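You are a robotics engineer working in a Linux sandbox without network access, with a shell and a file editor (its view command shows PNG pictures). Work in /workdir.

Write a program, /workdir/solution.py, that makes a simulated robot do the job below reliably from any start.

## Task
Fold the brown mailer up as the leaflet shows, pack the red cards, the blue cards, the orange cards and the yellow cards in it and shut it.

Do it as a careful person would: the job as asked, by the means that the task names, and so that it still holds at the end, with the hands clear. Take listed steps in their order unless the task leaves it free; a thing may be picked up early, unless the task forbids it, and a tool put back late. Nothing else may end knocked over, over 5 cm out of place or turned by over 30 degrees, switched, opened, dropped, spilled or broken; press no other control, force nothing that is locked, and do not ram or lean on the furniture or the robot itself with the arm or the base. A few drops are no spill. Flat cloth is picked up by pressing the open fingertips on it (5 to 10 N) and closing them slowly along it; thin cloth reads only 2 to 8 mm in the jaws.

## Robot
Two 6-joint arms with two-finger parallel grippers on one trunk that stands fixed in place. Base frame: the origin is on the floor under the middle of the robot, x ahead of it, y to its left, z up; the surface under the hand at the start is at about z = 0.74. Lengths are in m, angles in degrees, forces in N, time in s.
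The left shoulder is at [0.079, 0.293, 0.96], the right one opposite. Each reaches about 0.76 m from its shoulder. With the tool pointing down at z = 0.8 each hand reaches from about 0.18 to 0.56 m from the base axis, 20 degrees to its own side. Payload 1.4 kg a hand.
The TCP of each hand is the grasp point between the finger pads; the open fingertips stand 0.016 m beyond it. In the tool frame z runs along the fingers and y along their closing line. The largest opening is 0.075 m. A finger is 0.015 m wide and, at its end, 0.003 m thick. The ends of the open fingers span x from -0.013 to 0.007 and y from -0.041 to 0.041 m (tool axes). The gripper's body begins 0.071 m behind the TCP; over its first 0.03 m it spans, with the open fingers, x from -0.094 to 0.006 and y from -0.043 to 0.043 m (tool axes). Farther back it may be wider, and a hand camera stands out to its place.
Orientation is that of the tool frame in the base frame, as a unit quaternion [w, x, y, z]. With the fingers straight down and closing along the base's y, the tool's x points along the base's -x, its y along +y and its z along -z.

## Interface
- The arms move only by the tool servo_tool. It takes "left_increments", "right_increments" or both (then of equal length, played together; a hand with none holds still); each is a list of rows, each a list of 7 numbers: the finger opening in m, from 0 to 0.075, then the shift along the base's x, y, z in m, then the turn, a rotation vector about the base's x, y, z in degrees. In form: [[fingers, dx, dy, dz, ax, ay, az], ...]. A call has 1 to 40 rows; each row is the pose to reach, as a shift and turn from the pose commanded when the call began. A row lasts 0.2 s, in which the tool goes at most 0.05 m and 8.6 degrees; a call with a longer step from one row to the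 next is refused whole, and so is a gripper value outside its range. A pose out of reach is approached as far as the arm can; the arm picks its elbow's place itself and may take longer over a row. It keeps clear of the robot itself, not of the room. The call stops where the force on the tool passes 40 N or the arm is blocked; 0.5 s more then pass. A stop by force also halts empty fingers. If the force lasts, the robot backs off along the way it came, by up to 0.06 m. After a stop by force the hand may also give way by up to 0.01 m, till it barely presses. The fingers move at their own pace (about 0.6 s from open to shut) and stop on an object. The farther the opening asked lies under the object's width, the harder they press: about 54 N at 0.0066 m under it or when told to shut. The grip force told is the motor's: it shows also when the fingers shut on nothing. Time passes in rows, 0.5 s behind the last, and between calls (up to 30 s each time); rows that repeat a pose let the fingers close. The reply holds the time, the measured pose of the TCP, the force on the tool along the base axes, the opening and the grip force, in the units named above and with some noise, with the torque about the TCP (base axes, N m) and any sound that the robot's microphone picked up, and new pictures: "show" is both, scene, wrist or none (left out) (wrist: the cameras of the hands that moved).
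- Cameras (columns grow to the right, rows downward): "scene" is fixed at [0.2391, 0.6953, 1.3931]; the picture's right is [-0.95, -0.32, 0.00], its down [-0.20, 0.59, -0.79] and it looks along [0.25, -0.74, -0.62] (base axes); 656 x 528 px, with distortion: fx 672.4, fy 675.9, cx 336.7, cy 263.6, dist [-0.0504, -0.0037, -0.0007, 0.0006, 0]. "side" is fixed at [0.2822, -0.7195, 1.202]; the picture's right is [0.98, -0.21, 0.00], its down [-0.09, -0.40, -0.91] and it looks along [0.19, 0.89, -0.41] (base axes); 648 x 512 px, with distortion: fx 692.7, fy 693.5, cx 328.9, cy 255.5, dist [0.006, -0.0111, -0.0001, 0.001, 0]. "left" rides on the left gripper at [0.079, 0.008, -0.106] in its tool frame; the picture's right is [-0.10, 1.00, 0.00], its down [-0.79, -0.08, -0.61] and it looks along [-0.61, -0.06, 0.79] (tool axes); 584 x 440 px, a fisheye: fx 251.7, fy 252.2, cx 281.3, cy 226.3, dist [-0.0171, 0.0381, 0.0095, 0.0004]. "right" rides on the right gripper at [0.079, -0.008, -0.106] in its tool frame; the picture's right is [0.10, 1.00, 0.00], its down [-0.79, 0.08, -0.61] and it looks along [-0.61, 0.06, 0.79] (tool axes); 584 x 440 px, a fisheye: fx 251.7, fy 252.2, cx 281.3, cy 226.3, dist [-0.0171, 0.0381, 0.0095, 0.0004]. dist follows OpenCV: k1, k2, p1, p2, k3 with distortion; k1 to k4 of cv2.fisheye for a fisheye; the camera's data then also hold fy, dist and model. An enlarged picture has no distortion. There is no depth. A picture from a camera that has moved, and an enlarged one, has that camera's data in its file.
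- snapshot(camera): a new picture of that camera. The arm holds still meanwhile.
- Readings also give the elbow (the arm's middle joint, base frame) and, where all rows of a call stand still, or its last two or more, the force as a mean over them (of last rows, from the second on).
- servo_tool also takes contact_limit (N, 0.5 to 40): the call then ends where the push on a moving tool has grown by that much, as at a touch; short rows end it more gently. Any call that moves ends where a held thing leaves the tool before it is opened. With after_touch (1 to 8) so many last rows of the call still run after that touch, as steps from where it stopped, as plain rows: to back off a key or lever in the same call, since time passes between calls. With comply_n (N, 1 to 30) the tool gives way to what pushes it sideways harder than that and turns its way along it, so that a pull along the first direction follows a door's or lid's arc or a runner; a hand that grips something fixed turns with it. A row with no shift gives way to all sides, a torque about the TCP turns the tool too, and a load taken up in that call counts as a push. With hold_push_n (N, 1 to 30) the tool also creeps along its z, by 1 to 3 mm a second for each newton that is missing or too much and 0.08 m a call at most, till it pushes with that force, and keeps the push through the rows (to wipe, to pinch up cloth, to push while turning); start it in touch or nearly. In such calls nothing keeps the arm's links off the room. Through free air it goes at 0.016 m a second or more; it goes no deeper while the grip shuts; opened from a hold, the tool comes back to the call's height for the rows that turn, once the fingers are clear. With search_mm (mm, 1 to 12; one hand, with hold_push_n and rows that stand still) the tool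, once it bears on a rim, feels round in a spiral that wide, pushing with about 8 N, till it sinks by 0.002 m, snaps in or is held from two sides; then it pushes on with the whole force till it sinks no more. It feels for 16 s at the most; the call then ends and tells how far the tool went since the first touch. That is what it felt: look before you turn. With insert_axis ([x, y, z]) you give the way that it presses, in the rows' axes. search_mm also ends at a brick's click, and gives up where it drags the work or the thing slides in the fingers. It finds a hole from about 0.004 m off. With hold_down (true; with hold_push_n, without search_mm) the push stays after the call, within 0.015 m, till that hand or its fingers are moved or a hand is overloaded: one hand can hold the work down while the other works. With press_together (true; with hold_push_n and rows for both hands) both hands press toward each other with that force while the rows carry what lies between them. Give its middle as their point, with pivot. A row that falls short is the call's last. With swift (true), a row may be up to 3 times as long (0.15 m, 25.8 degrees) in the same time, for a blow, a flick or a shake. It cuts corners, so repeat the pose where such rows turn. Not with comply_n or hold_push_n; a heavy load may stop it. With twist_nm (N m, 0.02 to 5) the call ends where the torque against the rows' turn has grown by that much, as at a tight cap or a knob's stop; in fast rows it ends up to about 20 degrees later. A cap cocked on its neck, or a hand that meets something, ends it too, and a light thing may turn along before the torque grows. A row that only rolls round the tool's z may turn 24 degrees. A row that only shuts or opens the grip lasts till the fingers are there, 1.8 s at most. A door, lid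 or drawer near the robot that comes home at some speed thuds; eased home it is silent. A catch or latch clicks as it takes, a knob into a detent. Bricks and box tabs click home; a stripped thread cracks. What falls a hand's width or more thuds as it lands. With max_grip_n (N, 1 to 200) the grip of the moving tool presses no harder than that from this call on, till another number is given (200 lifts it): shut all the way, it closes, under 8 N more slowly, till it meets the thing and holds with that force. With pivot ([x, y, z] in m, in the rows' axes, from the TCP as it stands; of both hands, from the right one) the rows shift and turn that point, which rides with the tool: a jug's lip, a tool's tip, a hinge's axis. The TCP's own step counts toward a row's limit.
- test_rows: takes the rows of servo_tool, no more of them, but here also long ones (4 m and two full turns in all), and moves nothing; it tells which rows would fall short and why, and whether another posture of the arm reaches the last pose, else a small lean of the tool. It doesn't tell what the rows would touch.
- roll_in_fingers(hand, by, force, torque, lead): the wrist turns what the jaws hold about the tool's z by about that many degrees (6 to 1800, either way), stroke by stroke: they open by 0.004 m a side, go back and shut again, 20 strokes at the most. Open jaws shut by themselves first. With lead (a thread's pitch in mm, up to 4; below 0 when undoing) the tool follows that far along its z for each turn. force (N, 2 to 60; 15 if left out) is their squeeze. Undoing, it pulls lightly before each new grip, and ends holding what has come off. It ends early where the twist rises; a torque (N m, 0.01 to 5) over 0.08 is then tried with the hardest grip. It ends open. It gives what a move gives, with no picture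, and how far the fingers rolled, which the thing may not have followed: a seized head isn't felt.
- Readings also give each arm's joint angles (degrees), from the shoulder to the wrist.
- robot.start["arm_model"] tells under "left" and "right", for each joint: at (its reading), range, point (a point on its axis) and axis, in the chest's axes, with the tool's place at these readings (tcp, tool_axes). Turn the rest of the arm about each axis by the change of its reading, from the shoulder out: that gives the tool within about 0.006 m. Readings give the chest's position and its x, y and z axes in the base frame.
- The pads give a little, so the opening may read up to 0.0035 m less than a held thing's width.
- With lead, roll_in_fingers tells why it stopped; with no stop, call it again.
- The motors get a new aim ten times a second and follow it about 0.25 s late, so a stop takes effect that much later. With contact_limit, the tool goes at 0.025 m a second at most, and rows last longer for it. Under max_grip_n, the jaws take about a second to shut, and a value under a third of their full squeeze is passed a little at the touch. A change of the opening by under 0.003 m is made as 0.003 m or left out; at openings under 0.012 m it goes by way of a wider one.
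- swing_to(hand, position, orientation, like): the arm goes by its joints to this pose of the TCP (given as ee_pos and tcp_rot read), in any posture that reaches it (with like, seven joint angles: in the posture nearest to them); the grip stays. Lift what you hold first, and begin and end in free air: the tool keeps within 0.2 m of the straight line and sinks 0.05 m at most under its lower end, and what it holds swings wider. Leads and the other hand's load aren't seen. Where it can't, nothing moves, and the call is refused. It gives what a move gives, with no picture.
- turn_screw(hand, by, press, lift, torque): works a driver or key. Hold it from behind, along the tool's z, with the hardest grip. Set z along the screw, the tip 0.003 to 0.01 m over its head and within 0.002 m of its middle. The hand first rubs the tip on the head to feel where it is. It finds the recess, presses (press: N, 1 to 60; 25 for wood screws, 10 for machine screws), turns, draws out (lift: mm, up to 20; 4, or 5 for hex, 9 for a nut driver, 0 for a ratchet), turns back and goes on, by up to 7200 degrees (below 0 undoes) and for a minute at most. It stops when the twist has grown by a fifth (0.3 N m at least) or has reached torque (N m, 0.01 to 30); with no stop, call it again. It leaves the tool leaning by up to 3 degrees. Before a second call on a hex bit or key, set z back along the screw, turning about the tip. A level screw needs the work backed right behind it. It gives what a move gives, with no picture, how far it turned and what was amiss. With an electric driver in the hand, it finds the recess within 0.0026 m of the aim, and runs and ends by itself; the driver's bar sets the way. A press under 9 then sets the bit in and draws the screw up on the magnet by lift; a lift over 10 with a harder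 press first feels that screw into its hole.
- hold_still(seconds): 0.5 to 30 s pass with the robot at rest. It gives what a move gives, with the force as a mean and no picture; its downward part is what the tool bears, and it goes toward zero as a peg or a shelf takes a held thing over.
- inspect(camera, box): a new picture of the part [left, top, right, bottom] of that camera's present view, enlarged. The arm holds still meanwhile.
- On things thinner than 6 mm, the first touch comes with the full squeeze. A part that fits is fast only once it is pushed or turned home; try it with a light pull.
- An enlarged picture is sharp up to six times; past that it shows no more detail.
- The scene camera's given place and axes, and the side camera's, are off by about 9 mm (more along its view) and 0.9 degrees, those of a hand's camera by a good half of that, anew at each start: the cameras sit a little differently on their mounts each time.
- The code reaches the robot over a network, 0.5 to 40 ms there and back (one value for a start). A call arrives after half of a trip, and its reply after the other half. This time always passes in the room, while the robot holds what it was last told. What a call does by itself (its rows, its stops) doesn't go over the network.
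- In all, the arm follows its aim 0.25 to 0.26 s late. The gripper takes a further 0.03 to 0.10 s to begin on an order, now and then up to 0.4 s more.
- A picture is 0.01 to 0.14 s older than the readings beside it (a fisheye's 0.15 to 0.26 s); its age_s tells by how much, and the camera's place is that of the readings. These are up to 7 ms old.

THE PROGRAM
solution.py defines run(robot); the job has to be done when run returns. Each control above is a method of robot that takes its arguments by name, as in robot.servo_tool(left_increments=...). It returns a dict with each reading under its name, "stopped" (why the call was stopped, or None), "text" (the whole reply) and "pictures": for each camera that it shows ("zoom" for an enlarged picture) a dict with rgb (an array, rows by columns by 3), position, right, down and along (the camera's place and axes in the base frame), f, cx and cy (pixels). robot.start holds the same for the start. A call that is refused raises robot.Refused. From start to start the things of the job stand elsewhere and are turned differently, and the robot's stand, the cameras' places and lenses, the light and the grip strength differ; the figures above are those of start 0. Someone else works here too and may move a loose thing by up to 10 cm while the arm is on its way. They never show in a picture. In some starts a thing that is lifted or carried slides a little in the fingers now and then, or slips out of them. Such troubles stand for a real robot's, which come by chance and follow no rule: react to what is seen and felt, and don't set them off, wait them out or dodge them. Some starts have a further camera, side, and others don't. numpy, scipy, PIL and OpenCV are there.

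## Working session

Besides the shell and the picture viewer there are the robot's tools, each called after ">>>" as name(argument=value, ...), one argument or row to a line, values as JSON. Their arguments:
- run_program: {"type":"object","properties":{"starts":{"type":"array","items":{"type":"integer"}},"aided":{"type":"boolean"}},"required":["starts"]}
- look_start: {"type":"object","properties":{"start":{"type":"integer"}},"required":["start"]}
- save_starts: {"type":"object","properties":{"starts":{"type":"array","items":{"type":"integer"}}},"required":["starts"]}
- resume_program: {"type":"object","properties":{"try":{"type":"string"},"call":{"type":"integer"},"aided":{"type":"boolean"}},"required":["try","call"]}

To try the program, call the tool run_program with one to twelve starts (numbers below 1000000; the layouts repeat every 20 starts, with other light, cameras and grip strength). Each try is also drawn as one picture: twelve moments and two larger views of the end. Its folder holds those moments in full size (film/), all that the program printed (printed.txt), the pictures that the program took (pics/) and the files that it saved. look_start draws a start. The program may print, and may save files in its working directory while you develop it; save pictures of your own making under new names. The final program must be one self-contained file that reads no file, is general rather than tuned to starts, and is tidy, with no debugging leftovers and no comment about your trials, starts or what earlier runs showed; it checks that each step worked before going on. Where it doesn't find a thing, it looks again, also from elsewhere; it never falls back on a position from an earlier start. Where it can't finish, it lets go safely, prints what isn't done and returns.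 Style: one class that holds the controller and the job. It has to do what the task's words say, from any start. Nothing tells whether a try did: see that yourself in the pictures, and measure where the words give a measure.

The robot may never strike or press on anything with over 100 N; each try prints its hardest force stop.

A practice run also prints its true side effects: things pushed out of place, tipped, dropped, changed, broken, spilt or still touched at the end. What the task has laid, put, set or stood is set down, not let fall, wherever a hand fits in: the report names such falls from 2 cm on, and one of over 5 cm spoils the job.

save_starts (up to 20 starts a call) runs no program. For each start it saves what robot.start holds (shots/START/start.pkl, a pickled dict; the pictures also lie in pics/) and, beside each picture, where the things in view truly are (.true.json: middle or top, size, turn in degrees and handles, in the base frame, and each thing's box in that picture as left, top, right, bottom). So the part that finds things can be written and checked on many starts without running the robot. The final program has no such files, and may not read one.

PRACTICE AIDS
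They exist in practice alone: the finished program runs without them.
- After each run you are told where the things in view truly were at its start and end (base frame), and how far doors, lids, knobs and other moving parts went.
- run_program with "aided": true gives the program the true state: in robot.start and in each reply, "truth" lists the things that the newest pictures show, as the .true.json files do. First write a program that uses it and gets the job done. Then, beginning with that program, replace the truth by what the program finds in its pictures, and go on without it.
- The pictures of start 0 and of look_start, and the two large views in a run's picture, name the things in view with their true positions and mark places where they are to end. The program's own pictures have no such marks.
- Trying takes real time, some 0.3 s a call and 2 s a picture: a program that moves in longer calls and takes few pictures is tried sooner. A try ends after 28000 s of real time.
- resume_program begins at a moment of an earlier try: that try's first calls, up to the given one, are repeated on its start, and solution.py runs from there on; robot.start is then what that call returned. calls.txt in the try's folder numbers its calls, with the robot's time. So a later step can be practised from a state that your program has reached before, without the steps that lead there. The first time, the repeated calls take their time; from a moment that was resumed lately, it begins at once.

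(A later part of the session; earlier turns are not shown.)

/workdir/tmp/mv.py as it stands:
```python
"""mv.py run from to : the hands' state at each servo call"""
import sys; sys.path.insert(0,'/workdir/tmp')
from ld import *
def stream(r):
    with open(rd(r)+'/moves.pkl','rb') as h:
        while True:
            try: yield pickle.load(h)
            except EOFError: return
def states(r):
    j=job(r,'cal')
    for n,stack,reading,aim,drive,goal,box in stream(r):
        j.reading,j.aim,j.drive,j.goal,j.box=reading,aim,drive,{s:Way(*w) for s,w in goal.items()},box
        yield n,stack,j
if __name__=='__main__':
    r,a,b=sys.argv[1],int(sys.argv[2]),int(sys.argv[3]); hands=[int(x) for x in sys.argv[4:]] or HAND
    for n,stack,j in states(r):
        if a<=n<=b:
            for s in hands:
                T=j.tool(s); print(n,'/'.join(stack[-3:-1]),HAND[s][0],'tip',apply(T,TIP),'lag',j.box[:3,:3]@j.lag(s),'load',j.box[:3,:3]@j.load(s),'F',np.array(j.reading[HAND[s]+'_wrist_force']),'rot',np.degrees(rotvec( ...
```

```bash
cd /workdir && cat src/08_class.py src/10_arm.py src/20_look.py
```

```text
class Setback(Exception):
    """A step did not work and trying again did not help."""


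class Stopped(Setback):
    """A move ended before its last way point."""


class MailerPacker:
    def __init__(self, robot):
        self.robot = robot
        self.reading = robot.start
        self.arm = {s: self.load_arm(s) for s in HAND}
        self.mount = {s: inv(self.read_pose(s)) @ camera_pose(self.reading['pictures'][HAND[s]]) for s in HAND}
        self.trim = {s: np.zeros(12) for s in HAND}
        self.stand = np.eye(4)
        self.aim = {s: self.read_pose(s) for s in HAND}
        self.goal = {s: Way(self.tool(s), 1000 * self.reading[HAND[s] + '_grip_width'], np.zeros(3)) for s in HAND}
        self.drive = {s: (self.joints(s), np.zeros(6)) for s in HAND}
        self.box = np.eye(4)
        self.angles = {}
        self.last_fit = Fit(0.7, self.box, {})
        self.locked = {}
        self.packs = {}
        self.packed = {}
        self.drags = []
        self.heard = []
        self.scene = self.table = self.ground = self.edge = None
        self.near = self.borne = self.inland = self.far = self.station = None

    # ---- Kinematics ----

    def load_arm(self, s):
        start = self.robot.start
        model = start['arm_model'][HAND[s]]
        chest = pose(np.array(start['chest axes']).T, 1000 * np.array(start['chest position']))
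        axes = Rotation.from_matrix(np.array(model['tool_axes']).T).as_matrix()
        return dict(at=np.radians(model['at'])[JOINTS], range=np.radians(model['range'])[JOINTS],
                    point=apply(chest, 1000 * np.array(model['point'])[JOINTS]),
                    axis=np.array([unit(model['axis'][i]) for i in JOINTS]) @ chest[:3, :3].T,
                    tool=chest @ pose(axes, 1000 * np.array(model['tcp'])))

    def chain(self, s, q):
        """The tool's pose, and a point on and the axis of each joint."""
        arm, T, points, axes = self.arm[s], np.eye(4), [], []
        for point, axis, angle in zip(arm['point'], arm['axis'], q - arm['at']):
            points.append(T[:3, :3] @ point + T[:3, 3])
            axes.append(T[:3, :3] @ axis)
            T = T @ hinge(axis, point, angle)
        return T @ arm['tool'], np.array(points), np.array(axes)

    def solve(self, s, target, q):
        """The joint angles near q that put the tool at the target, and whether they do."""
        q = np.array(q, float)
        for _ in range(50):
            T, points, axes = self.chain(s, q)
            error = np.r_[(target[:3, 3] - T[:3, 3]) / 1000, rotvec(target[:3, :3] @ T[:3, :3].T)]
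            if np.abs(error).max() < 2e-5:
                break
            J = np.vstack([np.cross(axes, T[:3, 3] - points).T / 1000, axes.T])
            step = np.linalg.solve(J.T @ J + 1e-5 * np.eye(6), J.T @ error)
            q += step * min(1, 0.4 / np.abs(step).max())
        return q, np.abs(error).max() < 1e-3

    def weight_torque(self, s, q):
        T, P, axes = self.chain(s, q)
        centres = np.array([P[1], *(P[1:5] + P[2:6]) / 2, apply(T, [-35, 0, -100])])
        arms = np.array([LINK_WEIGHT[i:] @ (centres[i:] - P[i]) for i in range(6)]) / 1000
        return axes[:, 1] * arms[:, 0] - axes[:, 0] * arms[:, 1]

    def slack(self, s, q):
        """How far the joints truly lie from their readings."""
        return np.radians(self.trim[s][:6]) + DRIVE_GIVE * self.weight_torque(s, q)

    def read_pose(self, s):
        w, x, y, z = self.reading[HAND[s] + '_tcp_rot']
        return pose(Rotation.from_quat([x, y, z, w]).as_matrix(), 1000 * np.array(self.reading[HAND[s] + '_ee_pos']))

    def joints(self, s):
        return self.solve(s, self.read_pose(s), np.radians(self.reading[HAND[s] + '_joint angles'])[JOINTS])[0]

    def tool(self, s):
        q = self.joints(s)
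        return self.stand @ self.chain(s, q + self.slack(s, q))[0]

    def tip(self, s, point=TIP):
        return apply(inv(self.box) @ self.tool(s), point)

    def load(self, s):
        """The force with which the fingertips push, from how far the joints trail their aims."""
        q = self.joints(s)
        T, points, axes = self.chain(s, q)
        levers = np.cross(axes, apply(T, TIP) - points) / 1000
        weights = 1 / np.array([3, 3, 3, 1, 1, 1])
        torque = (self.solve(s, self.aim[s], q)[0] - self.drive[s][1] - q) / SERVO_GIVE
        return self.box[:3, :3].T @ np.linalg.lstsq(levers * weights[:, None], torque * weights, rcond=None)[0]

    def opening(self, s):
        return 1000 * self.reading[HAND[s] + '_grip_width']

    # ---- Motion ----

    def way(self, place, R, grip=0.0, point=TIP, push=(0, 0, 0)):
        """The tool's `point` at a place in the mailer's frame, pushing with a force in N."""
        return Way(self.box @ pose(R, place - R @ point), grip, self.box[:3, :3] @ push)

    def shifted(self, way, shift=(0, 0, 0), grip=None, push=(0, 0, 0)):
        R = self.box[:3, :3]
        return Way(pose(way.pose[:3, :3], way.pose[:3, 3] + R @ shift), way.grip if grip is None else grip, R @ push, way.at)

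    def command(self, s, way, q):
        """The pose to ask for so that the soft arm reaches the way point and pushes as it says."""
        q, _ = self.solve(s, inv(self.stand) @ way.pose, q)
        T, points, axes = self.chain(s, q)
        torque = np.cross(axes, apply(T, way.at) - points) @ way.push / 1000
        wanted = q - self.slack(s, q) + (SERVO_GIVE + DRIVE_GIVE) * torque
        last, lead = self.drive[s]
        self.drive[s] = wanted, np.clip(lead + 2 * (wanted - last), -JOINT_LAG, JOINT_LAG)
        return self.chain(s, sum(self.drive[s]))[0], q

    def move(self, paths, speed=120.0, rest=0, **options):
        """Runs the hands' way points side by side at a speed in mm/s."""
        paths = {s: [self.goal[s]] + (p if isinstance(p, list) else [p]) for s, p in paths.items()}
        rows = {s: [] for s in paths}
        q = {s: self.joints(s) for s in paths}
        for i in range(1, max(map(len, paths.values()))):
            legs = {s: (p[min(i - 1, len(p) - 1)], p[min(i, len(p) - 1)]) for s, p in paths.items()}
            count = max(self.row_count(a, b, speed) for a, b in legs.values())
            for s, (a, b) in legs.items():
                for t in np.arange(1, count + 1) / count:
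                    way = Way(blend(a.pose, b.pose, t), *(x + t * (y - x) for x, y in zip(a[1:], b[1:])))
                    aim, q[s] = self.command(s, way, q[s])
                    rows[s].append((aim, way.grip))
        for s in paths:
            rows[s] += rows[s][-1:] * rest
            self.goal[s] = paths[s][-1]
        self.play(rows, options)

    def lag(self, s):
        return self.place(self.goal[s]) - self.tip(s)

    def settle(self, s, within=1.0, most=20.0):
        """Takes out what the hand lies off its way point, unless something holds it off. Gives what is left."""
        for _ in range(4):
            before, asked = self.lag(s), self.aim[s]
            if not within < np.linalg.norm(before) < most:
                break
            self.drive[s] = self.joints(s), self.drive[s][1]
            self.aim[s] = reached = self.chain(s, sum(self.drive[s]))[0]
            self.move({s: self.goal[s]}, rest=1)
            self.note('settle', np.linalg.norm(before), np.linalg.norm(self.lag(s))) if np.linalg.norm(before) > 2 else 0
            within *= 1.25
            if np.linalg.norm(before) > 4 and abs(self.lag(s) @ before / (before @ before) - 1) < 0.1:
                self.aim[s] = asked @ inv(reached) @ self.aim[s]
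                break
        return np.linalg.norm(self.lag(s))

    def catch_up(self, *hands):
        """Pulls harder for as long as hands that draw something along trail their way points."""
        for _ in range(5):
            lags = {s: self.box[:3, :3] @ self.lag(s) * (1, 1, 0) for s in hands}
            if max(map(np.linalg.norm, lags.values())) < 4:
                break
            pushes = {s: self.goal[s].push + 0.14 * np.clip(lags[s], -15, 15) for s in hands}
            self.move({s: self.goal[s]._replace(push=pushes[s]) for s in hands}, speed=30, rest=1)

    @staticmethod
    def row_count(a, b, speed):
        shift = np.linalg.norm(b.pose[:3, 3] - a.pose[:3, 3]) + 2 * np.linalg.norm(b.push - a.push)
        angle = np.degrees(np.linalg.norm(rotvec(b.pose[:3, :3] @ a.pose[:3, :3].T)))
        return max(1, int(np.ceil(max(5 * shift / speed, angle / min(7, speed / 8), 1.5 * abs(b.grip - a.grip) / speed))))

    def play(self, rows, options):
        """Sends the rows. Where a call ends early for a slip or for a row just out of reach, goes on from there."""
        early, breaks = None, 0
        while any(rows.values()):
            rows = self.limit_steps(rows, 8 if early and early['slip'] else 45)
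            increments = {HAND[s] + '_increments': [self.increment(s, *row) for row in path[:40]] for s, path in rows.items()}
            self.reading = self.robot.servo_tool(**increments, **options)
            text, stopped, count = self.reading['text'], self.reading['stopped'], max(map(len, rows.values()))
            self.heard += re.findall('click', text)
            early = re.search(r'row (?P<row>\d+).*((?P<slip>left the tool)|short by (?P<short>[\d.]+))', text)
            done, breaks = int(early['row']) if early else min(40, count), breaks + bool(early)
            if stopped:
                rows = {s: rows.get(s, [(self.aim[s], self.goal[s].grip)] * count) for s in HAND}
            for s, path in rows.items():
                self.aim[s] = self.read_pose(s) if stopped or HAND[s] + ' hand out of reach' in text else path[done - 1][0]
            if (breaks > 8 or float(early['short'] or 0) > 0.025) if early else stopped:
                self.goal.update({s: Way(self.tool(s), self.goal[s].grip) for s in rows})
                raise Stopped(stopped or 'a pose is out of reach')
            rows = {s: path[max(0, done - bool(stopped)):] for s, path in rows.items()}

    def increment(self, s, aim, grip):
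        shift, angles = aim[:3, 3] - self.aim[s][:3, 3], rotvec(aim[:3, :3] @ self.aim[s][:3, :3].T)
        return np.r_[np.clip(grip, 0, 75) / 1000, shift / 1000, np.degrees(angles)].tolist()

    def limit_steps(self, rows, longest):
        """Splits the rows that are longer than the robot takes, and the first into steps of that length."""
        last, split = {s: self.aim[s] for s in rows}, {s: [] for s in rows}
        for row in zip(*rows.values()):
            steps = [inv(last[s]) @ T for s, (T, _) in zip(rows, row)]
            count = int(max(max(np.linalg.norm(D[:3, 3]) / longest, np.linalg.norm(rotvec(D[:3, :3])) / 0.14) for D in steps)) + 1
            for s, (T, grip) in zip(rows, row):
                split[s] += [(blend(last[s], T, (i + 1) / count), grip) for i in range(count)]
                last[s] = T
            longest = 45
        return split

    def against(self, angles, panel, spot, R, grip=0.0, finger=(1, -1), gap=0.0):
        """The way point with the fingertip behind a spot of a panel's outer face, as deep as lets the
        finger just touch the panel."""
        T = panel_poses(angles)[panel]
        point = TIP + V * np.mean(finger) * grip / 2
        points = (finger_points(grip, finger) - point) @ R.T @ T[:3, :3] + [*spot, 0]
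        depth = points[inside(PANELS[panel].outline, points), 2].max(initial=0)
        return self.way(apply(T, [*spot, -HALF - depth - gap]), R, grip, point)

    # ---- Seeing ----

    def posture(self, s):
        """The joint angles, with the gears' backlash on the side that they last moved from."""
        return self.joints(s) - BACKLASH * self.drive[s][1] / JOINT_LAG

    def eye(self, s, q):
        return nudged(self.stand @ self.chain(s, q + self.slack(s, q))[0] @ self.mount[s], self.trim[s][6:])

    def picture(self, camera):
        picture = self.robot.snapshot(camera=camera)['pictures'][camera]
        return View(picture, materials(picture), camera_pose(picture), (9, 0.9))

    def view(self, s):
        return self.picture(HAND[s])._replace(eye=self.eye(s, self.posture(s)), play=(0.7, 0.2))

    def lookout(self, s, x, y, height, *tilt):
        R = lean(s, *tilt)
        return Way(pose(R, [x, np.clip(self.box[1, 3], -40, 40) + s * y, TABLE + height] - R @ TIP), 75, np.zeros(3))

    def tour(self, lookouts):
        """Takes each hand's camera round the lookouts; gives the hand, its posture and the view of each."""
        shots = []
        self.move({s: self.lookout(s, *lookouts[-1]) for s in HAND})
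        for s in HAND:
            for place in lookouts:
                self.move({s: self.lookout(s, *place)}, speed=160, rest=1)
                shots.append((s, self.posture(s), self.view(s)))
        return shots

    def fit_arms(self, sights):
        """Sets the joints' offsets, the cameras' mounts, the trunk's stand and the blank's place so that
        each posture puts its camera where its picture of the blank was taken from."""
        box, spread = self.box, np.r_[12, 12, 1.2, 5, 0.5, 1, np.tile([1, 1, 1, 2, 2, 2, 4, 4, 5, 0.5, 0.5, 0.5], 2)]

        def errors(x):
            y = x * spread
            self.box = nudged(box, [*y[:2], 0, 0, 0, y[2]])
            self.stand = hinge([*y[4:6], 0], np.array([380, 0, TABLE]), np.radians(1)) @ pose(np.eye(3), y[3] * W)
            self.trim = dict(zip(HAND, y[6:].reshape(2, 12)))
            gaps = [self.mount[s] @ inv(self.box @ seen) @ self.eye(s, q) @ inv(self.mount[s]) for s, q, seen in sights]
            return np.r_[np.ravel([np.r_[D[:3, 3], 3 * np.degrees(rotvec(D[:3, :3]))] for D in gaps]) / 0.6, x]

        fit = least_squares(errors, np.zeros(len(spread)), loss='soft_l1', f_scale=2, max_nfev=15)
        return 0.6 * np.linalg.norm(errors(fit.x)[:6 * len(sights)]) / np.sqrt(1 + 6 * len(sights))

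    def sight(self, view, search):
        """The view with its camera where the flat blank's edges put it, or None if they do not show."""
        if search:
            seen = find_shape([view], self.box, {}, np.arange(-9, 10, 3), 60)
            view = view._replace(eye=self.box @ inv(seen) @ view.eye)
        view, = refine([view._replace(play=(15, 3))], self.box, {}, (0.01,) * 3, {}, REACHES if search else REACHES[2:])[2]
        evidence = support([view], self.box, {})
        return view if (evidence > 0.2).sum() > max(120, 3 * (evidence < -0.15).sum()) else None

    def find_blank(self):
        """Finds the flat blank with the fixed cameras, which are each some centimetres off; gives the scene
        camera's pose in its frame."""
        views = [self.picture(camera) for camera in ('scene', 'side') if camera in self.robot.start['pictures']]
        rough = find_shape(views, pose(np.eye(3), [330, 0, TABLE + HALF]), {}, np.arange(-45, 46, 3), 220)
        seen = [find_shape([view], rough, {}, np.arange(-9, 10, 3), 80) for view in views]
        box, _, (scene,) = refine(views[:1], seen[0], {}, (10, 10, 3), {}, REACHES)
        self.box = blend(box, seen[-1], 0.4)
        return inv(box) @ scene.eye

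    def calibrate(self):
        """The arms lie some degrees from their readings: measures that against the flat blank, which
        has to lie still meanwhile. Gives the views that it took."""
        for _ in range(4):
            scene = self.find_blank()
            shots = self.tour(LOOKOUTS)
            self.log('tour', [(s, q, view.picture) for s, q, view in shots])
            still = agreement([self.picture('scene')._replace(eye=self.box @ scene)], self.box, {})
            self.note('still', 100 * still)
            if still < 0.1:
                continue
            for search in (True, False):
                views = [self.sight(view._replace(eye=self.eye(s, q)), search) for s, q, view in shots]
                sights = [(s, q, inv(self.box) @ view.eye) for (s, q, _), view in zip(shots, views) if view]
                error = self.fit_arms(sights)
            self.note('calibration', [sum(t[0] == s for t in sights) for s in HAND], error * 10)
            if error < 1.5 and all(sum(hand == s for hand, *_ in sights) > 6 for s in HAND):
                self.scene = self.box @ scene
                return [view._replace(eye=self.eye(s, q)) for s, q, view in shots]
        raise Setback('the flat blank is not to be seen')

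    def survey(self, views):
        """Maps the table, the packs, and how high the other things stand."""
        green, paper = (sum(from_above(view, name, 0) for view in views) for name in ('table', 'paper'))
        self.table = footprint([GRID[grown(grown(green >= 4, -8), 8)]]) > 0
        self.ground = 60 * grown(grown(green < 2, -44), 48)
        self.find_packs(views)
        loose = grown(footprint(panel_corners(self.box, {}) + [pack_corners(T) for T in self.packs.values()]), 12)
        hidden = (green < 2) & ~loose & (GRID[..., 0] > GRID[self.table][:, 0].min() + 20)
        other = grown(grown(hidden, -8), 8) & grown(self.table, -10)
        leaflet = 1.9 * CELL * np.cumsum(other & (paper >= 2) & (GRID[..., 0] > 550), 0)
        self.ground = np.max([60 * other, leaflet * grown(grown(leaflet, -20), 32), 125 * (GRID[..., 0] < 175)], 0)
        self.choose_stations()

    def choose_stations(self):
        """The lid is creased near the robot, the back wall where the table bears all of the base, the front wall
        where it bears a finger beyond that, and the rest far out; all as far left as leaves the packs room."""
        x, y, _ = GRID[self.table].T
        middle = np.clip(y[np.abs(x - 480) < 40].max() - 284, -52, 80)
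        self.edge = x[np.abs(y - middle) < 20].min()
        ahead = 275, np.clip(self.edge + 90, 275, 360), np.clip(self.edge + 176, 395, 460), 395
        self.near, self.borne, self.inland, self.far = (pose(np.eye(3), [x, middle, TABLE + HALF]) for x in ahead)
        self.station = self.near

    def find_packs(self, views, colours=COLOURS, within=150):
        """Finds packs on the table, each near where it was last if that is known. Tells whether all were seen."""
        seen = True
        for colour in (colour for colour in colours if colour not in self.packed):
            near = covered([self.packs[colour]], within) if colour in self.packs else True
            T = find_pack(views, colour, self.table & (self.ground == 0) & near)
            if T is None:
                seen = False
            else:
                self.packs[colour] = T
        return seen

    def match(self, views, box, angles, creases):
        """The mailer's place and crease angles near the expected ones, and how well the views bear them out."""
        angles = {**angles, **self.locked}
        box, _, views = refine(views, box, angles, (8, 8, 3), {}, REACHES[1:6])
        for name in creases:
            angles[name] = scan_crease(views, box, angles, name)
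        loose = {name: 3.0 for name in angles if name not in self.locked}
        box, angles, views = refine(views, box, angles, (3, 3, 1), loose, REACHES[3:])
        return Fit(agreement(views, box, angles), box, angles)

    def look(self, *creases, hands=HAND):
        """Finds the mailer and the packs anew, and measures the creases named."""
        for ahead in (0, 80):
            self.park(*hands, ahead=ahead)
            views = [self.view(s) for s in hands] + [self.picture('scene')._replace(eye=self.scene, play=(1, 0.1))]
            self.log('look', ([(v.picture, v.eye, v.play) for v in views], self.box, dict(self.angles), creases))
            fit = self.match(views, self.box, self.angles, creases)
            for undone in (0, 1, 0.5):
                if fit.score < 0.75 * self.last_fit.score:
                    angles = {name: a + undone * (self.last_fit.angles.get(name, 0) - a) for name, a in self.angles.items()}
                    other = self.match(views, find_shape(views, self.box, angles, np.arange(-36, 37, 3), 140), angles, creases)
                    fit = other if other.score > fit.score + 0.03 else fit
            if np.linalg.norm((fit.box - self.box)[:2, 3]) > 15:
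                fit = self.match(views, fit.box, fit.angles, creases)
            self.share = fit.score
            if fit.score > 0.15:
                self.last_fit, self.box, self.angles = fit, fit.box, dict(fit.angles)
                self.find_packs(views)
                return
            creases = self.loose_creases()
        raise Setback('the mailer is not to be seen')

    def loose_creases(self):
        return [name for name in PANELS if name in self.angles and name not in self.locked]
```

```bash
cd /workdir && cat src/90_dev.py; cat full.sh b.sh mk.sh tmp/fl.sh; cat src/x1.txt; cat tmp/fs.py; cat tmp/a4.py
```

```text
import pickle, json, time, os
np.set_printoptions(precision=1, suppress=True, linewidth=170)
MOCK = False
import builtins
def print(*a, file=None, tell=False):
    if MOCK or tell: builtins.print(*a, file=file)
    if not MOCK:
        with open('log.txt', 'a') as f: builtins.print(*a, file=f)
CFG = json.load(open('/workdir/src/cfg.json'))
NAMES = {'front wall': 'front', 'back wall': 'back', 'lid': 'lid', 'tuck flap': 'flap', 'lid flap': 'flap', 'flap': 'flap'}
for _s in HAND:
    for _a, _b in (('back ear', 'back ear'), ('front ear', 'front ear'), ('outer wall', 'outer'), ('wall top', 'top'), ('inner wall', 'inner'), ('lid wing', 'wing')):
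        NAMES[HAND[_s] + ' ' + _a] = (_b, _s)
def short(n): return n if isinstance(n, str) else ''.join(w[0] for w in n[0].split()) + 'LR'[n[1] < 0]
class Proxy:
    def __init__(s, robot): s._r = robot; s.n = 0; s.start = robot.start; s.Refused = robot.Refused
    def __getattr__(s, name):
        f = getattr(s._r, name)
        def g(**kw):
            s.n += 1; r = f(**kw)
            odd = [l for l in r['text'].split('\n') if name == 'servo_tool' and not l.startswith(('t:', 'left_', 'right_', 'chest', 'left joints allow', 'right joints allow', 'stops so far'))]
            if odd: print('NOTE', s.n, [o[:230] for o in odd])
            F = [np.linalg.norm(r.get(h + '_wrist_force', 0)) for h in HAND.values()]
            if max(F) > 32 and name == 'servo_tool':
                import traceback; print('FORCE', s.n, np.round(F), [x.name for x in traceback.extract_stack()[-6:-3]])
            far = [l for l in r['text'].split('\n') if l.startswith('stops so far')]
            if far and far != getattr(s, 'far', None): s.far = far; print('STOPS', s.n, name, far, r['stopped'])
            if name in ('servo_tool', 'hold_still') and not MOCK and hasattr(s, 'job'):
                import traceback
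                with open('moves.pkl', 'ab') as h: pickle.dump((s.n, [x.name for x in traceback.extract_stack()[-7:-2]], {k: v for k, v in r.items() if k not in ('pictures', 'truth')}, dict(s.job.aim), dict(s.job.drive), {k: tuple(w) for k, w in s.job.goal.items()}, s.job.box), h)
            if name == 'hold_still' and hasattr(s, 'job'): s.job.reading = r
            return r
        return g
class Dev(MailerPacker):
    def dev_hook(self, *a): pass
    def trace(self, panel, a, f, off):
        true = ''
        if CFG.get('truth', 1) and not MOCK and len(self.traced) % 3 == 2 and CFG.get('trace'): self.peek(None, at=apply(panel_poses(self.angles)[panel], PANELS[panel].point), cams=('scene',)); true = '=%.0f' % self.fresh.get(panel, -99) + (',%.0f,%.0f' % tuple(self.fresh.get((k, panel[1]), -99) for k in ('top', 'inner')) if panel[0] == 'outer' else '')
        self.traced.append('%.0f%s/%.1f(%.0f,%.0f)' % (a, true, f, *off[:2]))
    def bend(self, s, panel, *a, **k):
        self.traced = []; r = super().bend(s, panel, *a, **k)
        if not MOCK: print('  B', short(panel), ' '.join(self.traced))
        return r
    def load(self, s): return np.full(3, 1e-9) * 0 + [0, 0, 1e-9] if MOCK else super().load(s)
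    def log(self, tag, data):
        if not MOCK: pickle.dump(data, open('log_%03d_%s.pkl' % (self.robot.n, tag), 'wb'))
    def set_gauge(self):
        if MOCK or not CFG.get('truth', 1): return
        self.peek(None); self.gauge = self.box @ inv(self.true_box); D = inv(self.true_box) @ self.box
        print('gauge', D[:3, 3], '%.1f' % np.degrees(rotvec(D[:3, :3])[2]), 'near', self.near[:2, 3])
    def calibrate(self):
        if MOCK: self.tour(); return []
        return super().calibrate()
    def survey(self, views):
        if MOCK:
            self.__dict__.update(pickle.load(open('/workdir/tmp/maps/%d.pkl' % self.robot._r.tag, 'rb'))); self.choose_stations(); self.ground[(self.ground == 60) & ~grown(self.table, -10)] = 0; self.ground[GRID[..., 0] < 175] = 125; return
        super().survey(views); self.set_gauge()
        self.log('map', {k: getattr(self, k) for k in ('table', 'ground', 'near', 'far', 'packs', 'box')})
    def find_packs(self, *a):
        if MOCK:
            self.packs.update({c: T for c, T in getattr(self, 'mock_packs', {}).items() if c not in self.packs and c not in self.packed}); return True
        old = dict(self.packs); r = super().find_packs(*a)
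        for c in old:
            if np.linalg.norm((old[c] - self.packs[c])[:2, 3]) > 10: print('WARN moved', c, old[c][:2, 3].round(), self.packs[c][:2, 3].round(), '#%d' % self.robot.n)
        return r
    def view(self, s):
        return View(None, None, None, None) if MOCK else super().view(s)
    def set_down(self, s, carry, down):
        if CFG.get('misplace') and len(down) == 2 and (len(self.packed) + int(self.first['left_ee_pos'][0] * 1e4)) % 6 == 0:
            v = self.place(down[0])[1]; print('WARN misplace', len(self.packed)); down = [down[0], self.shifted(down[1], 15 * np.sign(v) * V)]
        return super().set_down(s, carry, down)
    def holds_pack(self, s): return MOCK or super().holds_pack(s)
    def look(self, *creases, hands=HAND):
        if MOCK:
            self.mock_packs = {**getattr(self, 'mock_packs', {}), **self.packs}; return self.park(*hands)
        super().look(*creases, hands=hands)
        if not CFG.get('truth', 1):
            return print('#%d look %.2f' % (self.robot.n, self.share), self.box[:2, 3], '%.1f' % np.degrees(rotvec(self.box[:3, :3])[2]), ' '.join('%s %.0f' % (short(k), self.angles[k]) for k in creases), '{%s}' % ' '.join(map(short, creases)))
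        box, angles, packs = self.box, dict(self.angles), dict(self.packs); self.peek(None)
        for k in angles:
            if k not in self.fresh: self.true_angles[k] = angles[k]
        D = inv(self.gauge @ self.true_box) @ box; T = self.true_angles
        print('#%d look %.2f at' % (self.robot.n, self.share), box[:2, 3].round(), '%.0f' % np.degrees(rotvec(box[:3, :3])[2]), 'err', D[:2, 3], '%.1f' % np.degrees(rotvec(D[:3, :3])[2]),
              ' '.join('%s %.0f' % (short(k), T.get(k, 0)) + '(%+.0f)' % (angles[k] - T.get(k, 0)) * (k in self.fresh) for k in angles if k in creases or abs(angles[k] - T.get(k, 0)) > 5.5), '{%s}' % ' '.join(map(short, creases)))
        self.log('truth', (self.gauge @ self.true_box, dict(T), set(self.fresh), {c: self.seen.get(c + ' cards') for c in COLOURS}, self.gauge))
        if CFG.get('truth', 1) == 2: self.box = self.gauge @ self.true_box; self.angles = {k: T.get(k, 0) for k in angles}
    def note(self, *a): print(*[np.round(x, 1) if isinstance(x, (float, np.ndarray)) else x for x in a])
    def zoom(self, cam, half=190, at=(30, 0, 45)):
        p = self.first['pictures'][cam]
        C = pose(np.stack([p['right'], p['down'], p['along']], 1), 1000 * np.array(p['position']))
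        P = apply(inv(C) @ self.box, at); u = P[:2] / P[2] * p['f'] + [p['cx'], p['cy']]; r = half * p['f'] / P[2]; h, w = p['rgb'].shape[:2]
        out = self.robot.inspect(camera=cam, box=[int(max(0, u[0] - r)), int(max(0, u[1] - r * .8)), int(min(w, u[0] + r)), int(min(h, u[1] + r * .8))])
        if not MOCK: cv2.imwrite('z%d.jpg' % self.robot.n, out['pictures']['zoom']['rgb'][..., ::-1])
        return out
    def peek(self, tag, half=230, at=(50, 0, 45), cams=('scene', 'side')):
        if MOCK or not CFG.get('truth', 1): return
        A, seen = {}, {}
        for cam in cams:
            if cam not in self.first['pictures']: continue
            for t in self.zoom(cam, half, at).get('truth') or []:
                seen[t['name']] = t
                if 'now' in t: A[NAMES.get(t['name'][13:], t['name'])] = t['now']
        self.fresh = A; self.true_angles = {**getattr(self, 'true_angles', {}), **A}; self.seen = {**getattr(self, 'seen', {}), **seen}
        m = seen.get('brown mailer'); where = ''
        if m:
            self.true_box = self.box_of(seen); D = inv(self.box) @ self.gauge @ self.true_box
            where = 'off %s %.1f tilt %s' % (D[:2, 3], np.degrees(rotvec(D[:3, :3])[2]), m['tilt'])
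        old = getattr(self, 'told', {}); self.told = dict(self.true_angles)
        if tag: print('#%d t%.0f %s:' % (self.robot.n, self.reading['t'], tag), ' '.join('%s %.0f' % (short(k), v) for k, v in sorted(A.items(), key=lambda kv: short(kv[0])) if abs(v - old.get(k, 0)) > 2), where)
    def tell(self, tag, s):
        if MOCK or not CFG.get('truth', 1): return
        D = inv(self.box) @ self.gauge @ self.true_box
        print('   #%d %s:' % (self.robot.n, tag), ' '.join('%s %.0f' % (short(k), self.fresh[k]) for k in ('front', 'back', *((n, s) for n in ('front ear', 'back ear', 'outer', 'top', 'inner'))) if k in self.fresh), D[:2, 3].round(), '%.0f' % np.degrees(rotvec(D[:3, :3])[2]), 'tilt', self.seen['brown mailer']['tilt'])
    def tips(self, s, point=(0, 0, 8), r=95):
        p = self.first['pictures'][HAND[s]]; u = project(p, apply(inv(self.mount[s]), point))
        out = self.robot.inspect(camera=HAND[s], box=[int(u[0] - r), int(u[1] - r * .6), int(u[0] + r), int(u[1] + r * .6)])
        cv2.imwrite('z%d.jpg' % self.robot.n, out['pictures']['zoom']['rgb'][..., ::-1]); return self.robot.n
    def wrench(self, s, point):
        q = self.joints(s); T, P, A = self.chain(s, q)
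        torque = (self.solve(s, self.aim[s], q)[0] - self.drive[s][1] - q) / SERVO_GIVE
        J = np.c_[np.cross(A, apply(T, point) - P) / 1000, A]; w = np.linalg.lstsq(J, torque, rcond=1e-3)[0]
        true = self.stand @ self.chain(s, q + self.slack(s, q) - DRIVE_GIVE * torque)[0]
        return self.box[:3, :3].T @ w[:3], self.box[:3, :3].T @ w[3:], inv(self.box) @ true, np.degrees(q)
    def box_of(self, seen):
        m = seen['brown mailer']; P, Q = [[0, 0]], [m['centre'][:2]]
        for n, t in seen.items():
            k = NAMES.get(n[13:])
            if k and 'pivot' in t:
                pn = PANELS[k]; T = panel_poses(self.true_angles)[pn.parent]
                if pn.parent == 'base' or (pn.parent in ('back', ) and abs(self.true_angles.get('back', 0)) < 1 and k == 'lid') or k[0] == 'top': P.append(apply(T, pn.point)[:2]); Q.append(t['pivot'][:2])
        P, Q = np.array(P, float), 1000 * np.array(Q); yaw = np.radians(m['yaw'] + 90)
        if len(P) > 2:
            p, q = P - P.mean(0), Q - Q.mean(0); y2 = np.arctan2((p[:, 0] * q[:, 1] - p[:, 1] * q[:, 0]).sum(), (p * q).sum()); yaw += np.clip(y2 - yaw, -0.009, 0.009)
        R = rot(yaw * W); return pose(R, [*(Q.mean(0) - R[:2, :2] @ P.mean(0)), 741.5])
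    def checkpoint(self, name):
        if MOCK: return
        pickle.dump(({k: ({s: tuple(w) for s, w in v.items()} if k == 'goal' else tuple(v) if k == 'last_fit' else v) for k, v in self.__dict__.items() if k not in ('robot', 'dev_hook')}, self.robot.n), open('ck_%s.pkl' % name, 'wb'))
        print('== checkpoint', name, 'call', self.robot.n)
def run(robot):
    robot = Proxy(robot)
    if CFG.get('resume'):
        ck, (d, robot.n) = min(((c, pickle.load(open('/workdir/runs/%s/ck_%s.pkl' % (r, c), 'rb'))) for r, c in CFG['resume']), key=lambda x: abs(x[1][0]['reading']['t'] - robot.start['t']))
        CFG['steps'] = CFG['steps'][CFG['steps'].index('@' + ck) + 1:]
        job = Dev.__new__(Dev); job.__dict__.update(d); job.robot = robot; job.reading = robot.start; job.goal = {s: Way(*w) for s, w in job.goal.items()}
        job.last_fit = Fit(*d.get('last_fit', (0.5, job.box, dict(job.angles))))
        job.drags = d.get('drags', [])
        if 'inland' not in d: st = job.station; job.choose_stations(); job.station = st if st[0, 3] > 390 else job.near
    else:
        job = Dev(robot); job.first = robot.start; job.true_angles = {}
        job.gauge = np.eye(4)
        if MOCK: job.box = job.box_of({t['name']: t for t in robot.start['truth']})
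        job.log('start', robot.start)
    env = dict(globals(), j=job); robot.job = job
    for i, step in enumerate(CFG['steps']):
        if step.startswith('@'): job.checkpoint(step[1:])
        else:
            try: exec(open('/workdir/src/' + step[1:]).read() if step[0] == '<' else step, env)
            except Setback as e: print('SETBACK', robot.n, step, e, tell=True); break
            except Exception:
                import traceback; print('CRASH', robot.n, step, traceback.format_exc()[-600:], tell=True); break
    print('END call %d t %.0f' % (robot.n, job.reading['t']), tell=True)
#!/bin/bash
# full.sh truth [first step index] [last] [resume json]
python3 - "$@" <<'P'
import sys,json,subprocess
S=["j.find_blank()","j.survey(j.calibrate())","j.look()","@cal","j.arrange()","@arr","j.crease((\"wing\", LEFT), 83, partial(j.crease_wing, LEFT), 155)","@wing","j.crease_lid()","@lid","j.crease_walls()","@walls","j.crease_ears()","@ears","j.build_sides([RIGHT])","@side1","j.build_sides([LEFT])","@side2","j.pack_all()","@packed","j.close_box()","@end"]
a=sys.argv[1:]; cfg={}
if a[0]=='mock': S=["print(j.robot._r.tag);j.survey(0)"]+S[2:]
else: cfg['truth']=int(a[0]); cfg.update(json.loads(__import__('os').environ.get('X','{}')))
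if len(a)>1 and a[1]!='-': S=S[:S.index('@'+a[1])+1]
if len(a)>2: cfg['resume']=[[x.split(':')[0].replace('_','_start'),x.split(':')[1]] for x in a[2:]]
subprocess.run(['./b.sh',json.dumps({**cfg,'steps':S})])
P
#!/bin/bash
# usage: b.sh 'json cfg'
cd /workdir/src && echo "$1" > cfg.json && cat [0-8]*.py 90_dev.py > ../solution.py && python3 -m py_compile ../solution.py
#!/bin/bash
cd /workdir/dev && cat "$@" > ../solution.py && python3 -m py_compile ../solution.py
./b.sh '{"truth":1,"trace":1,'$1'"resume":[["113_start204","wing"],["113_start219","wing"],["102_start117","wing"],["100_start77","wing"],["113_start213","wing"],["113_start207","wing"]],"steps":["@wing","j.crease_flap(RIGHT,108)"]}'
def go(tilt, x, y):
    T = j.packs['red']; goal = pose(T[:3, :3], [x, y, 749]); ob = j.obstacles('red'); j.make_room(1)
    for b in (3, -5, -12):
        if j.passable(1, j.route(1, j.touch(1, T, tilt, b, 10), 150) + [j.touch(1, goal, tilt, b, 10)], ob):
            j.drag(1, j.touch(1, T, tilt, b), j.touch(1, goal, tilt, b), 5, 150); j.look(); P = j.packs['red']
            return print(tilt, b, T[:2, 3], (x, y), P[:2, 3], np.degrees(rotvec(P[:3, :3])[2]).round(), tell=True)
    print(tilt, 'no way', T[:2, 3], tell=True)
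for tilt in DRAG_TILTS[-4:]:
    go((-38, 0, 110), 728, 232)
    go(tilt, 645, 225)
import sys,re; sys.path.insert(0,'/workdir/tmp')
from mv import *
r,src=sys.argv[1:3]; j=job(src,'cal')
print(''.join(l for l in open(rd(r)+'/log.txt') if 'flap' in l))
for n,stack,reading,aim,drive,goal,box in stream(r):
    j.reading,j.aim,j.drive,j.goal,j.box=reading,aim,drive,{s:Way(*w) for s,w in goal.items()},box
    if 'bend' in stack and len(sys.argv)>3: print(n,'R',j.tip(-1,TIP-30*V),'lag',j.lag(-1),'load',j.load(-1),'push',j.box[:3,:3].T@j.goal[-1].push)
import sys; sys.path.insert(0,'tmp')
from ld import *
ST=np.eye(3),turn(U,90),turn(V,90)
def fits(views,colour,where):
    out=[]
    for R in ST:
        h=np.abs(R[2])@PACK
        tint, label = (sum(from_above(view, name, 18) for view in views) for name in (colour, 'paper'))
        tint, label = cv2.GaussianBlur(tint, (0, 0), 4), cv2.GaussianBlur(label, (0, 0), 2.5)
        likely = where * (0.4 * tint + np.minimum(tint, label))
        spot = GRID[np.unravel_index(likely.argmax(), likely.shape)] + h * W
        at=lambda x: pose(turn(W, 2 * x[2])@R, spot + [x[0], x[1], 0])
        F = [minimize(lambda x: pack_pixels(views, colour, at(x)) @ (-1, -0.7, 1), start, method='Nelder-Mead',
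                     options=dict(initial_simplex=start + np.r_[np.zeros((1, 3)), 7 * np.eye(3)], xatol=0.2, fatol=2))
            for start in np.outer([0, 30, 60], W)]
        f=min(F,key=lambda f:f.fun); out.append((at(f.x),-f.fun,pack_pixels(views,colour,at(f.x)),2*f.x[2]))
    return out
if __name__=='__main__':
    j=job('113_212','side2'); tiles=[]
    for f in logs('113_212','look')[-5:-3]:
        V_=views_of(ld(f)); o=fits(V_,'orange',j.table&(j.ground==0))
        for T,sc,c,a in o: print(T[:3,3],round(a),round(sc),c)
    for v in V_:
        im=v.picture['rgb'][...,::-1].copy()
        for (T,*_),col in zip(o,[(255,0,0),(0,255,0),(255,0,255)]):
            cv2.polylines(im,[np.int32(cv2.convexHull(np.float32(pixels(v,pack_corners(T)))))],True,col)
        tiles.append(im[:440,:584])
    cv2.imwrite('tmp/m1.png',np.hstack(tiles))
```

```bash
cd /workdir && bash tmp/fl.sh '"be":50,' && python3 tmp/fs.py 115_204 113_204 v | tail -40
```

```text
#192 t300 held: flap 14 off [10.4 -5.8] -0.8 tilt 0
  B flap 20/1.1(0,-2) 26/2.0(-0,-2) 30=14/3.3(-1,-2) 33/4.9(-2,-2) 36/6.8(-4,-1) 39=14/8.8(-5,-1) 43/10.6(-7,-1) 50/12.2(-8,-1) 62=46/12.6(-8,-2) 86/11.2(-11,-3) 118/9.2(-8,5)
#210 t312 pressed: flap 127 off [10.4 -6. ] -0.7 tilt 0
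#220 look 0.74 at [280.  12.] 2 err [-9.3  6.2] 1.9 flap 74 {flap}

193 R [288.  -62.2   3.6] lag [-0.9  2.1 -0.4] load [ 0.4  0.9 -0.3] push [0. 0. 0.]
194 R [287.7 -61.5   4.2] lag [ 0.   1.9 -1. ] load [ 0.5  0.9 -1.4] push [-0.5  0.5  1. ]
195 R [287.5 -60.8   4.4] lag [ 0.6  1.7 -1.3] load [0.1 1.3 0.5] push [-1.1  1.   1.7]
196 R [287.1 -60.7   4.8] lag [0.9 2.  0.6] load [0.4 2.4 1.4] push [-1.8  1.4  2.3]
198 R [286.9 -60.    5.6] lag [1.  1.7 1.7] load [-1.4  2.1  2.2] push [-2.7  1.9  3. ]
199 R [285.7 -59.4   5.3] lag [1.9 1.3 4.1] load [-2.4  2.4  3.4] push [-3.9  2.6  3.9]
200 R [284.5 -59.1   6.3] lag [2.5 1.2 4.6] load [-3.6  3.1  4.4] push [-5.4  3.4  4.8]
202 R [282.1 -58.7   7.2] lag [4.2 1.  5.6] load [-4.6  4.2  5.4] push [-7.1  4.2  5.6]
203 R [279.3 -58.7  10.4] lag [5.9 1.3 5. ] load [-5.6  5.7  5.8] push [-8.9  5.   6.1]
204 R [273.4 -58.2  15.9] lag [10.1  1.5  2.7] load [-5.7  7.9  5.3] push [-10.7   5.6   5.7]
206 R [257.9 -59.3  21.1] lag [15.3  3.4  7.2] load [-3.8 11.8  3.3] push [-11.5   4.8   1.9]
207 R [236.7 -49.7  25.4] lag [22.1 -5.5  9.1] load [-5.   7.8  0.3] push [-10.6   3.   -1.8]
```

>>> resume_program(
  try="113_start219",
  call=162,
  aided=true,
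)

```text
start 219: the program ran to its end; ended at 328 s after 44 calls; force stops 0; side effects: none; picture: runs/116_start219/film.png
truly, at the start (base frame, m): brown mailer middle [0.326, 0.06, 0.741], turned -113.0 degrees; red cards middle [0.569, 0.189, 0.749], turned -108.0 degrees; brown mailer inside top [0.33, 0.059, 0.743], turned -113.0 degrees; blue cards middle [0.342, -0.214, 0.749], turned -77.0 degrees; orange cards middle [0.704, 0.225, 0.749], turned -75.0 degrees; yellow cards middle [0.568, -0.185, 0.749], turned -153.0 degrees; brown mailer right back ear middle [0.364, -0.085, 0.741], turned to 0.0 degrees (shut 90.0, open 0.0); brown mailer right wall top middle [0.265, -0.082, 0.741], turned to 0.0 degrees (shut 90.0, open 0.0); brown mailer right inner wall middle [0.252, -0.111, 0.741], turned to 0.0 degrees (shut 90.0, open 0.0); brown mailer right outer wall middle [0.278, -0.052, 0.741], turned to 0.0 degrees (shut 90.0, open 0.0); brown mailer right lid wing middle [0.456, -0.109, 0.741], turned to 0.0 degrees (shut 90.0, open 0.0); brown mailer right front ear middle [0.195, -0.012, 0.741], turned to -0.0 degrees (shut 90.0, open 0.0); brown mailer back wall middle [0.412, 0.023, 0.741], turned to -0.0 degrees (shut 90.0, open 0.0); pink ticket roll middle [0.306, -0.308, 0.755], turned -40.0 degrees; brown mailer lid middle [0.496, -0.013, 0.741], turned to -0.0 degrees (shut 90.0, open 0.0); pink ticket roll middle [0.234, -0.31, 0.755], turned -90.0 degrees
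truly, at the end (base frame, m): brown mailer middle [0.289, 0.042, 0.742], turned -92.0 degrees; red cards middle [0.564, 0.198, 0.749], turned -90.0 degrees; brown mailer inside top [0.293, 0.042, 0.743], turned -92.0 degrees; blue cards middle [0.48, -0.212, 0.749], turned -75.0 degrees; orange cards middle [0.704, 0.225, 0.749], turned -75.0 degrees; yellow cards middle [0.568, -0.185, 0.749], turned -153.0 degrees; brown mailer right inner wall middle [0.281, -0.144, 0.742], turned to -0.0 degrees (shut 90.0, open 0.0); brown mailer right wall top middle [0.282, -0.112, 0.742], turned to 0.2 degrees (shut 90.0, open 0.0); brown mailer left inner wall middle [0.296, 0.229, 0.742], turned to 0.1 degrees (shut 90.0, open 0.0); brown mailer left wall top middle [0.295, 0.197, 0.742], turned to 0.3 degrees (shut 90.0, open 0.0); brown mailer right outer wall middle [0.284, -0.08, 0.742], turned to 0.0 degrees (shut 90.0, open 0.0); brown mailer left outer wall middle [0.294, 0.165, 0.742], turned to 0.4 degrees (shut 90.0, open 0.0); brown mailer left front ear middle [0.202, 0.164, 0.742], turned to 0.6 degrees (shut 90.0, open 0.0); brown mailer right front ear middle [0.192, -0.072, 0.742], turned to 1.0 degrees (shut 90.0, open 0.0); brown mailer right back ear middle [0.375, -0.08, 0.742], turned to 0.0 degrees (shut 90.0, open 0.0); brown mailer left back ear middle [0.385, 0.157, 0.742], turned to 0.3 degrees (shut 90.0, open 0.0)
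truly, parts that move: brown mailer right back ear turns from 90 (shut) to 0 (open) degrees: 0 at the start, 0 to 0 on the way, 0 at the end; brown mailer right wall top turns from 90 (shut) to 0 (open) degrees: 0 at the start, 0 to 0.2 on the way, 0.2 at the end; brown mailer right inner wall turns from 90 (shut) to 0 (open) degrees: 0 at the start, 0 to 0 on the way, -0 at the end; brown mailer right outer wall turns from 90 (shut) to 0 (open) degrees: 0 at the start, 0 to 0 on the way, 0 at the end; brown mailer right lid wing turns from 90 (shut) to 0 (open) degrees: 0 at the start, 0 to 0.1 on the way, 0.1 at the end; brown mailer right front ear turns from 90 (shut) to 0 (open) degrees: -0 at the start, -0 to 1 on the way, 1 at the end; brown mailer back wall turns from 90 (shut) to 0 (open) degrees: -0 at the start, -0.1 to 1 on the way, -0 at the end; brown mailer lid turns from 90 (shut) to 0 (open) degrees: -0 at the start, -0 to 1.9 on the way, 0 at the end
END call 206 t 327
```

>>> resume_program(
  try="102_start117",
  call=121,
  aided=true,
)

```text
start 117: the program ran to its end; ended at 279 s after 45 calls; force stops 0; side effects: none; picture: runs/117_start117/film.png
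truly, at the start (base frame, m): brown mailer middle [0.419, 0.044, 0.741], turned -65.0 degrees; red cards middle [0.534, 0.315, 0.749], turned -97.0 degrees; brown mailer inside top [0.422, 0.046, 0.743], turned -65.0 degrees; blue cards middle [0.6, -0.123, 0.749], turned -173.0 degrees; orange cards middle [0.699, 0.31, 0.749], turned 88.0 degrees; yellow cards middle [0.72, -0.112, 0.749], turned 175.0 degrees; pink ticket roll middle [0.338, -0.333, 0.755], turned -65.0 degrees; pink ticket roll middle [0.41, -0.332, 0.755], turned -15.0 degrees; brown mailer left inner wall middle [0.341, 0.214, 0.741], turned to 0.0 degrees (shut 90.0, open 0.0); brown mailer left wall top middle [0.354, 0.185, 0.741], turned to 0.0 degrees (shut 90.0, open 0.0); brown mailer left outer wall middle [0.367, 0.155, 0.741], turned to 0.0 degrees (shut 90.0, open 0.0); brown mailer left back ear middle [0.452, 0.19, 0.741], turned to 0.0 degrees (shut 90.0, open 0.0); brown mailer left front ear middle [0.286, 0.113, 0.741], turned to -0.0 degrees (shut 90.0, open 0.0); pink ticket roll middle [0.334, -0.26, 0.755], turned -90.0 degrees; pink ticket roll middle [0.472, -0.288, 0.755], turned 10.0 degrees; pink ticket roll middle [0.406, -0.258, 0.755], turned -40.0 degrees
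truly, at the end (base frame, m): brown mailer middle [0.282, 0.076, 0.742], turned -89.0 degrees; red cards middle [0.534, 0.315, 0.749], turned -97.0 degrees; brown mailer inside top [0.286, 0.076, 0.743], turned -89.0 degrees; blue cards middle [0.6, -0.123, 0.749], turned -173.0 degrees; orange cards middle [0.699, 0.31, 0.749], turned 88.0 degrees; yellow cards middle [0.72, -0.112, 0.749], turned 175.0 degrees; brown mailer left wall top middle [0.279, 0.231, 0.742], turned to 0.2 degrees (shut 90.0, open 0.0); brown mailer left inner wall middle [0.278, 0.262, 0.742], turned to -0.0 degrees (shut 90.0, open 0.0); brown mailer right inner wall middle [0.286, -0.111, 0.742], turned to -0.0 degrees (shut 90.0, open 0.0); brown mailer right wall top middle [0.285, -0.079, 0.742], turned to 0.3 degrees (shut 90.0, open 0.0); brown mailer left outer wall middle [0.279, 0.198, 0.742], turned to 0.0 degrees (shut 90.0, open 0.0); brown mailer right outer wall middle [0.284, -0.047, 0.742], turned to 0.5 degrees (shut 90.0, open 0.0); brown mailer left front ear middle [0.188, 0.192, 0.741], turned to -0.1 degrees (shut 90.0, open 0.0); brown mailer right front ear middle [0.193, -0.045, 0.741], turned to -0.0 degrees (shut 90.0, open 0.0); brown mailer left back ear middle [0.371, 0.196, 0.742], turned to 0.1 degrees (shut 90.0, open 0.0); brown mailer right back ear middle [0.376, -0.041, 0.742], turned to 0.0 degrees (shut 90.0, open 0.0)
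truly, parts that move: brown mailer left inner wall turns from 90 (shut) to 0 (open) degrees: 0 at the start, 0 to 0 on the way, -0 at the end; brown mailer left wall top turns from 90 (shut) to 0 (open) degrees: 0 at the start, 0 to 0.3 on the way, 0.2 at the end; brown mailer left outer wall turns from 90 (shut) to 0 (open) degrees: 0 at the start, 0 to 0.1 on the way, 0 at the end; brown mailer left back ear turns from 90 (shut) to 0 (open) degrees: 0 at the start, 0 to 0.1 on the way, 0.1 at the end; brown mailer left front ear turns from 90 (shut) to 0 (open) degrees: -0 at the start, -0.1 to -0 on the way, -0.1 at the end; brown mailer right front ear turns from 90 (shut) to 0 (open) degrees: -0 at the start, -0 to -0 on the way, -0 at the end; brown mailer left lid wing turns from 90 (shut) to 0 (open) degrees: 0 at the start, 0 to 158.3 on the way, 88.4 at the end; brown mailer back wall turns from 90 (shut) to 0 (open) degrees: -0 at the start, -0.1 to -0 on the way, -0.1 at the end
END call 166 t 277
```

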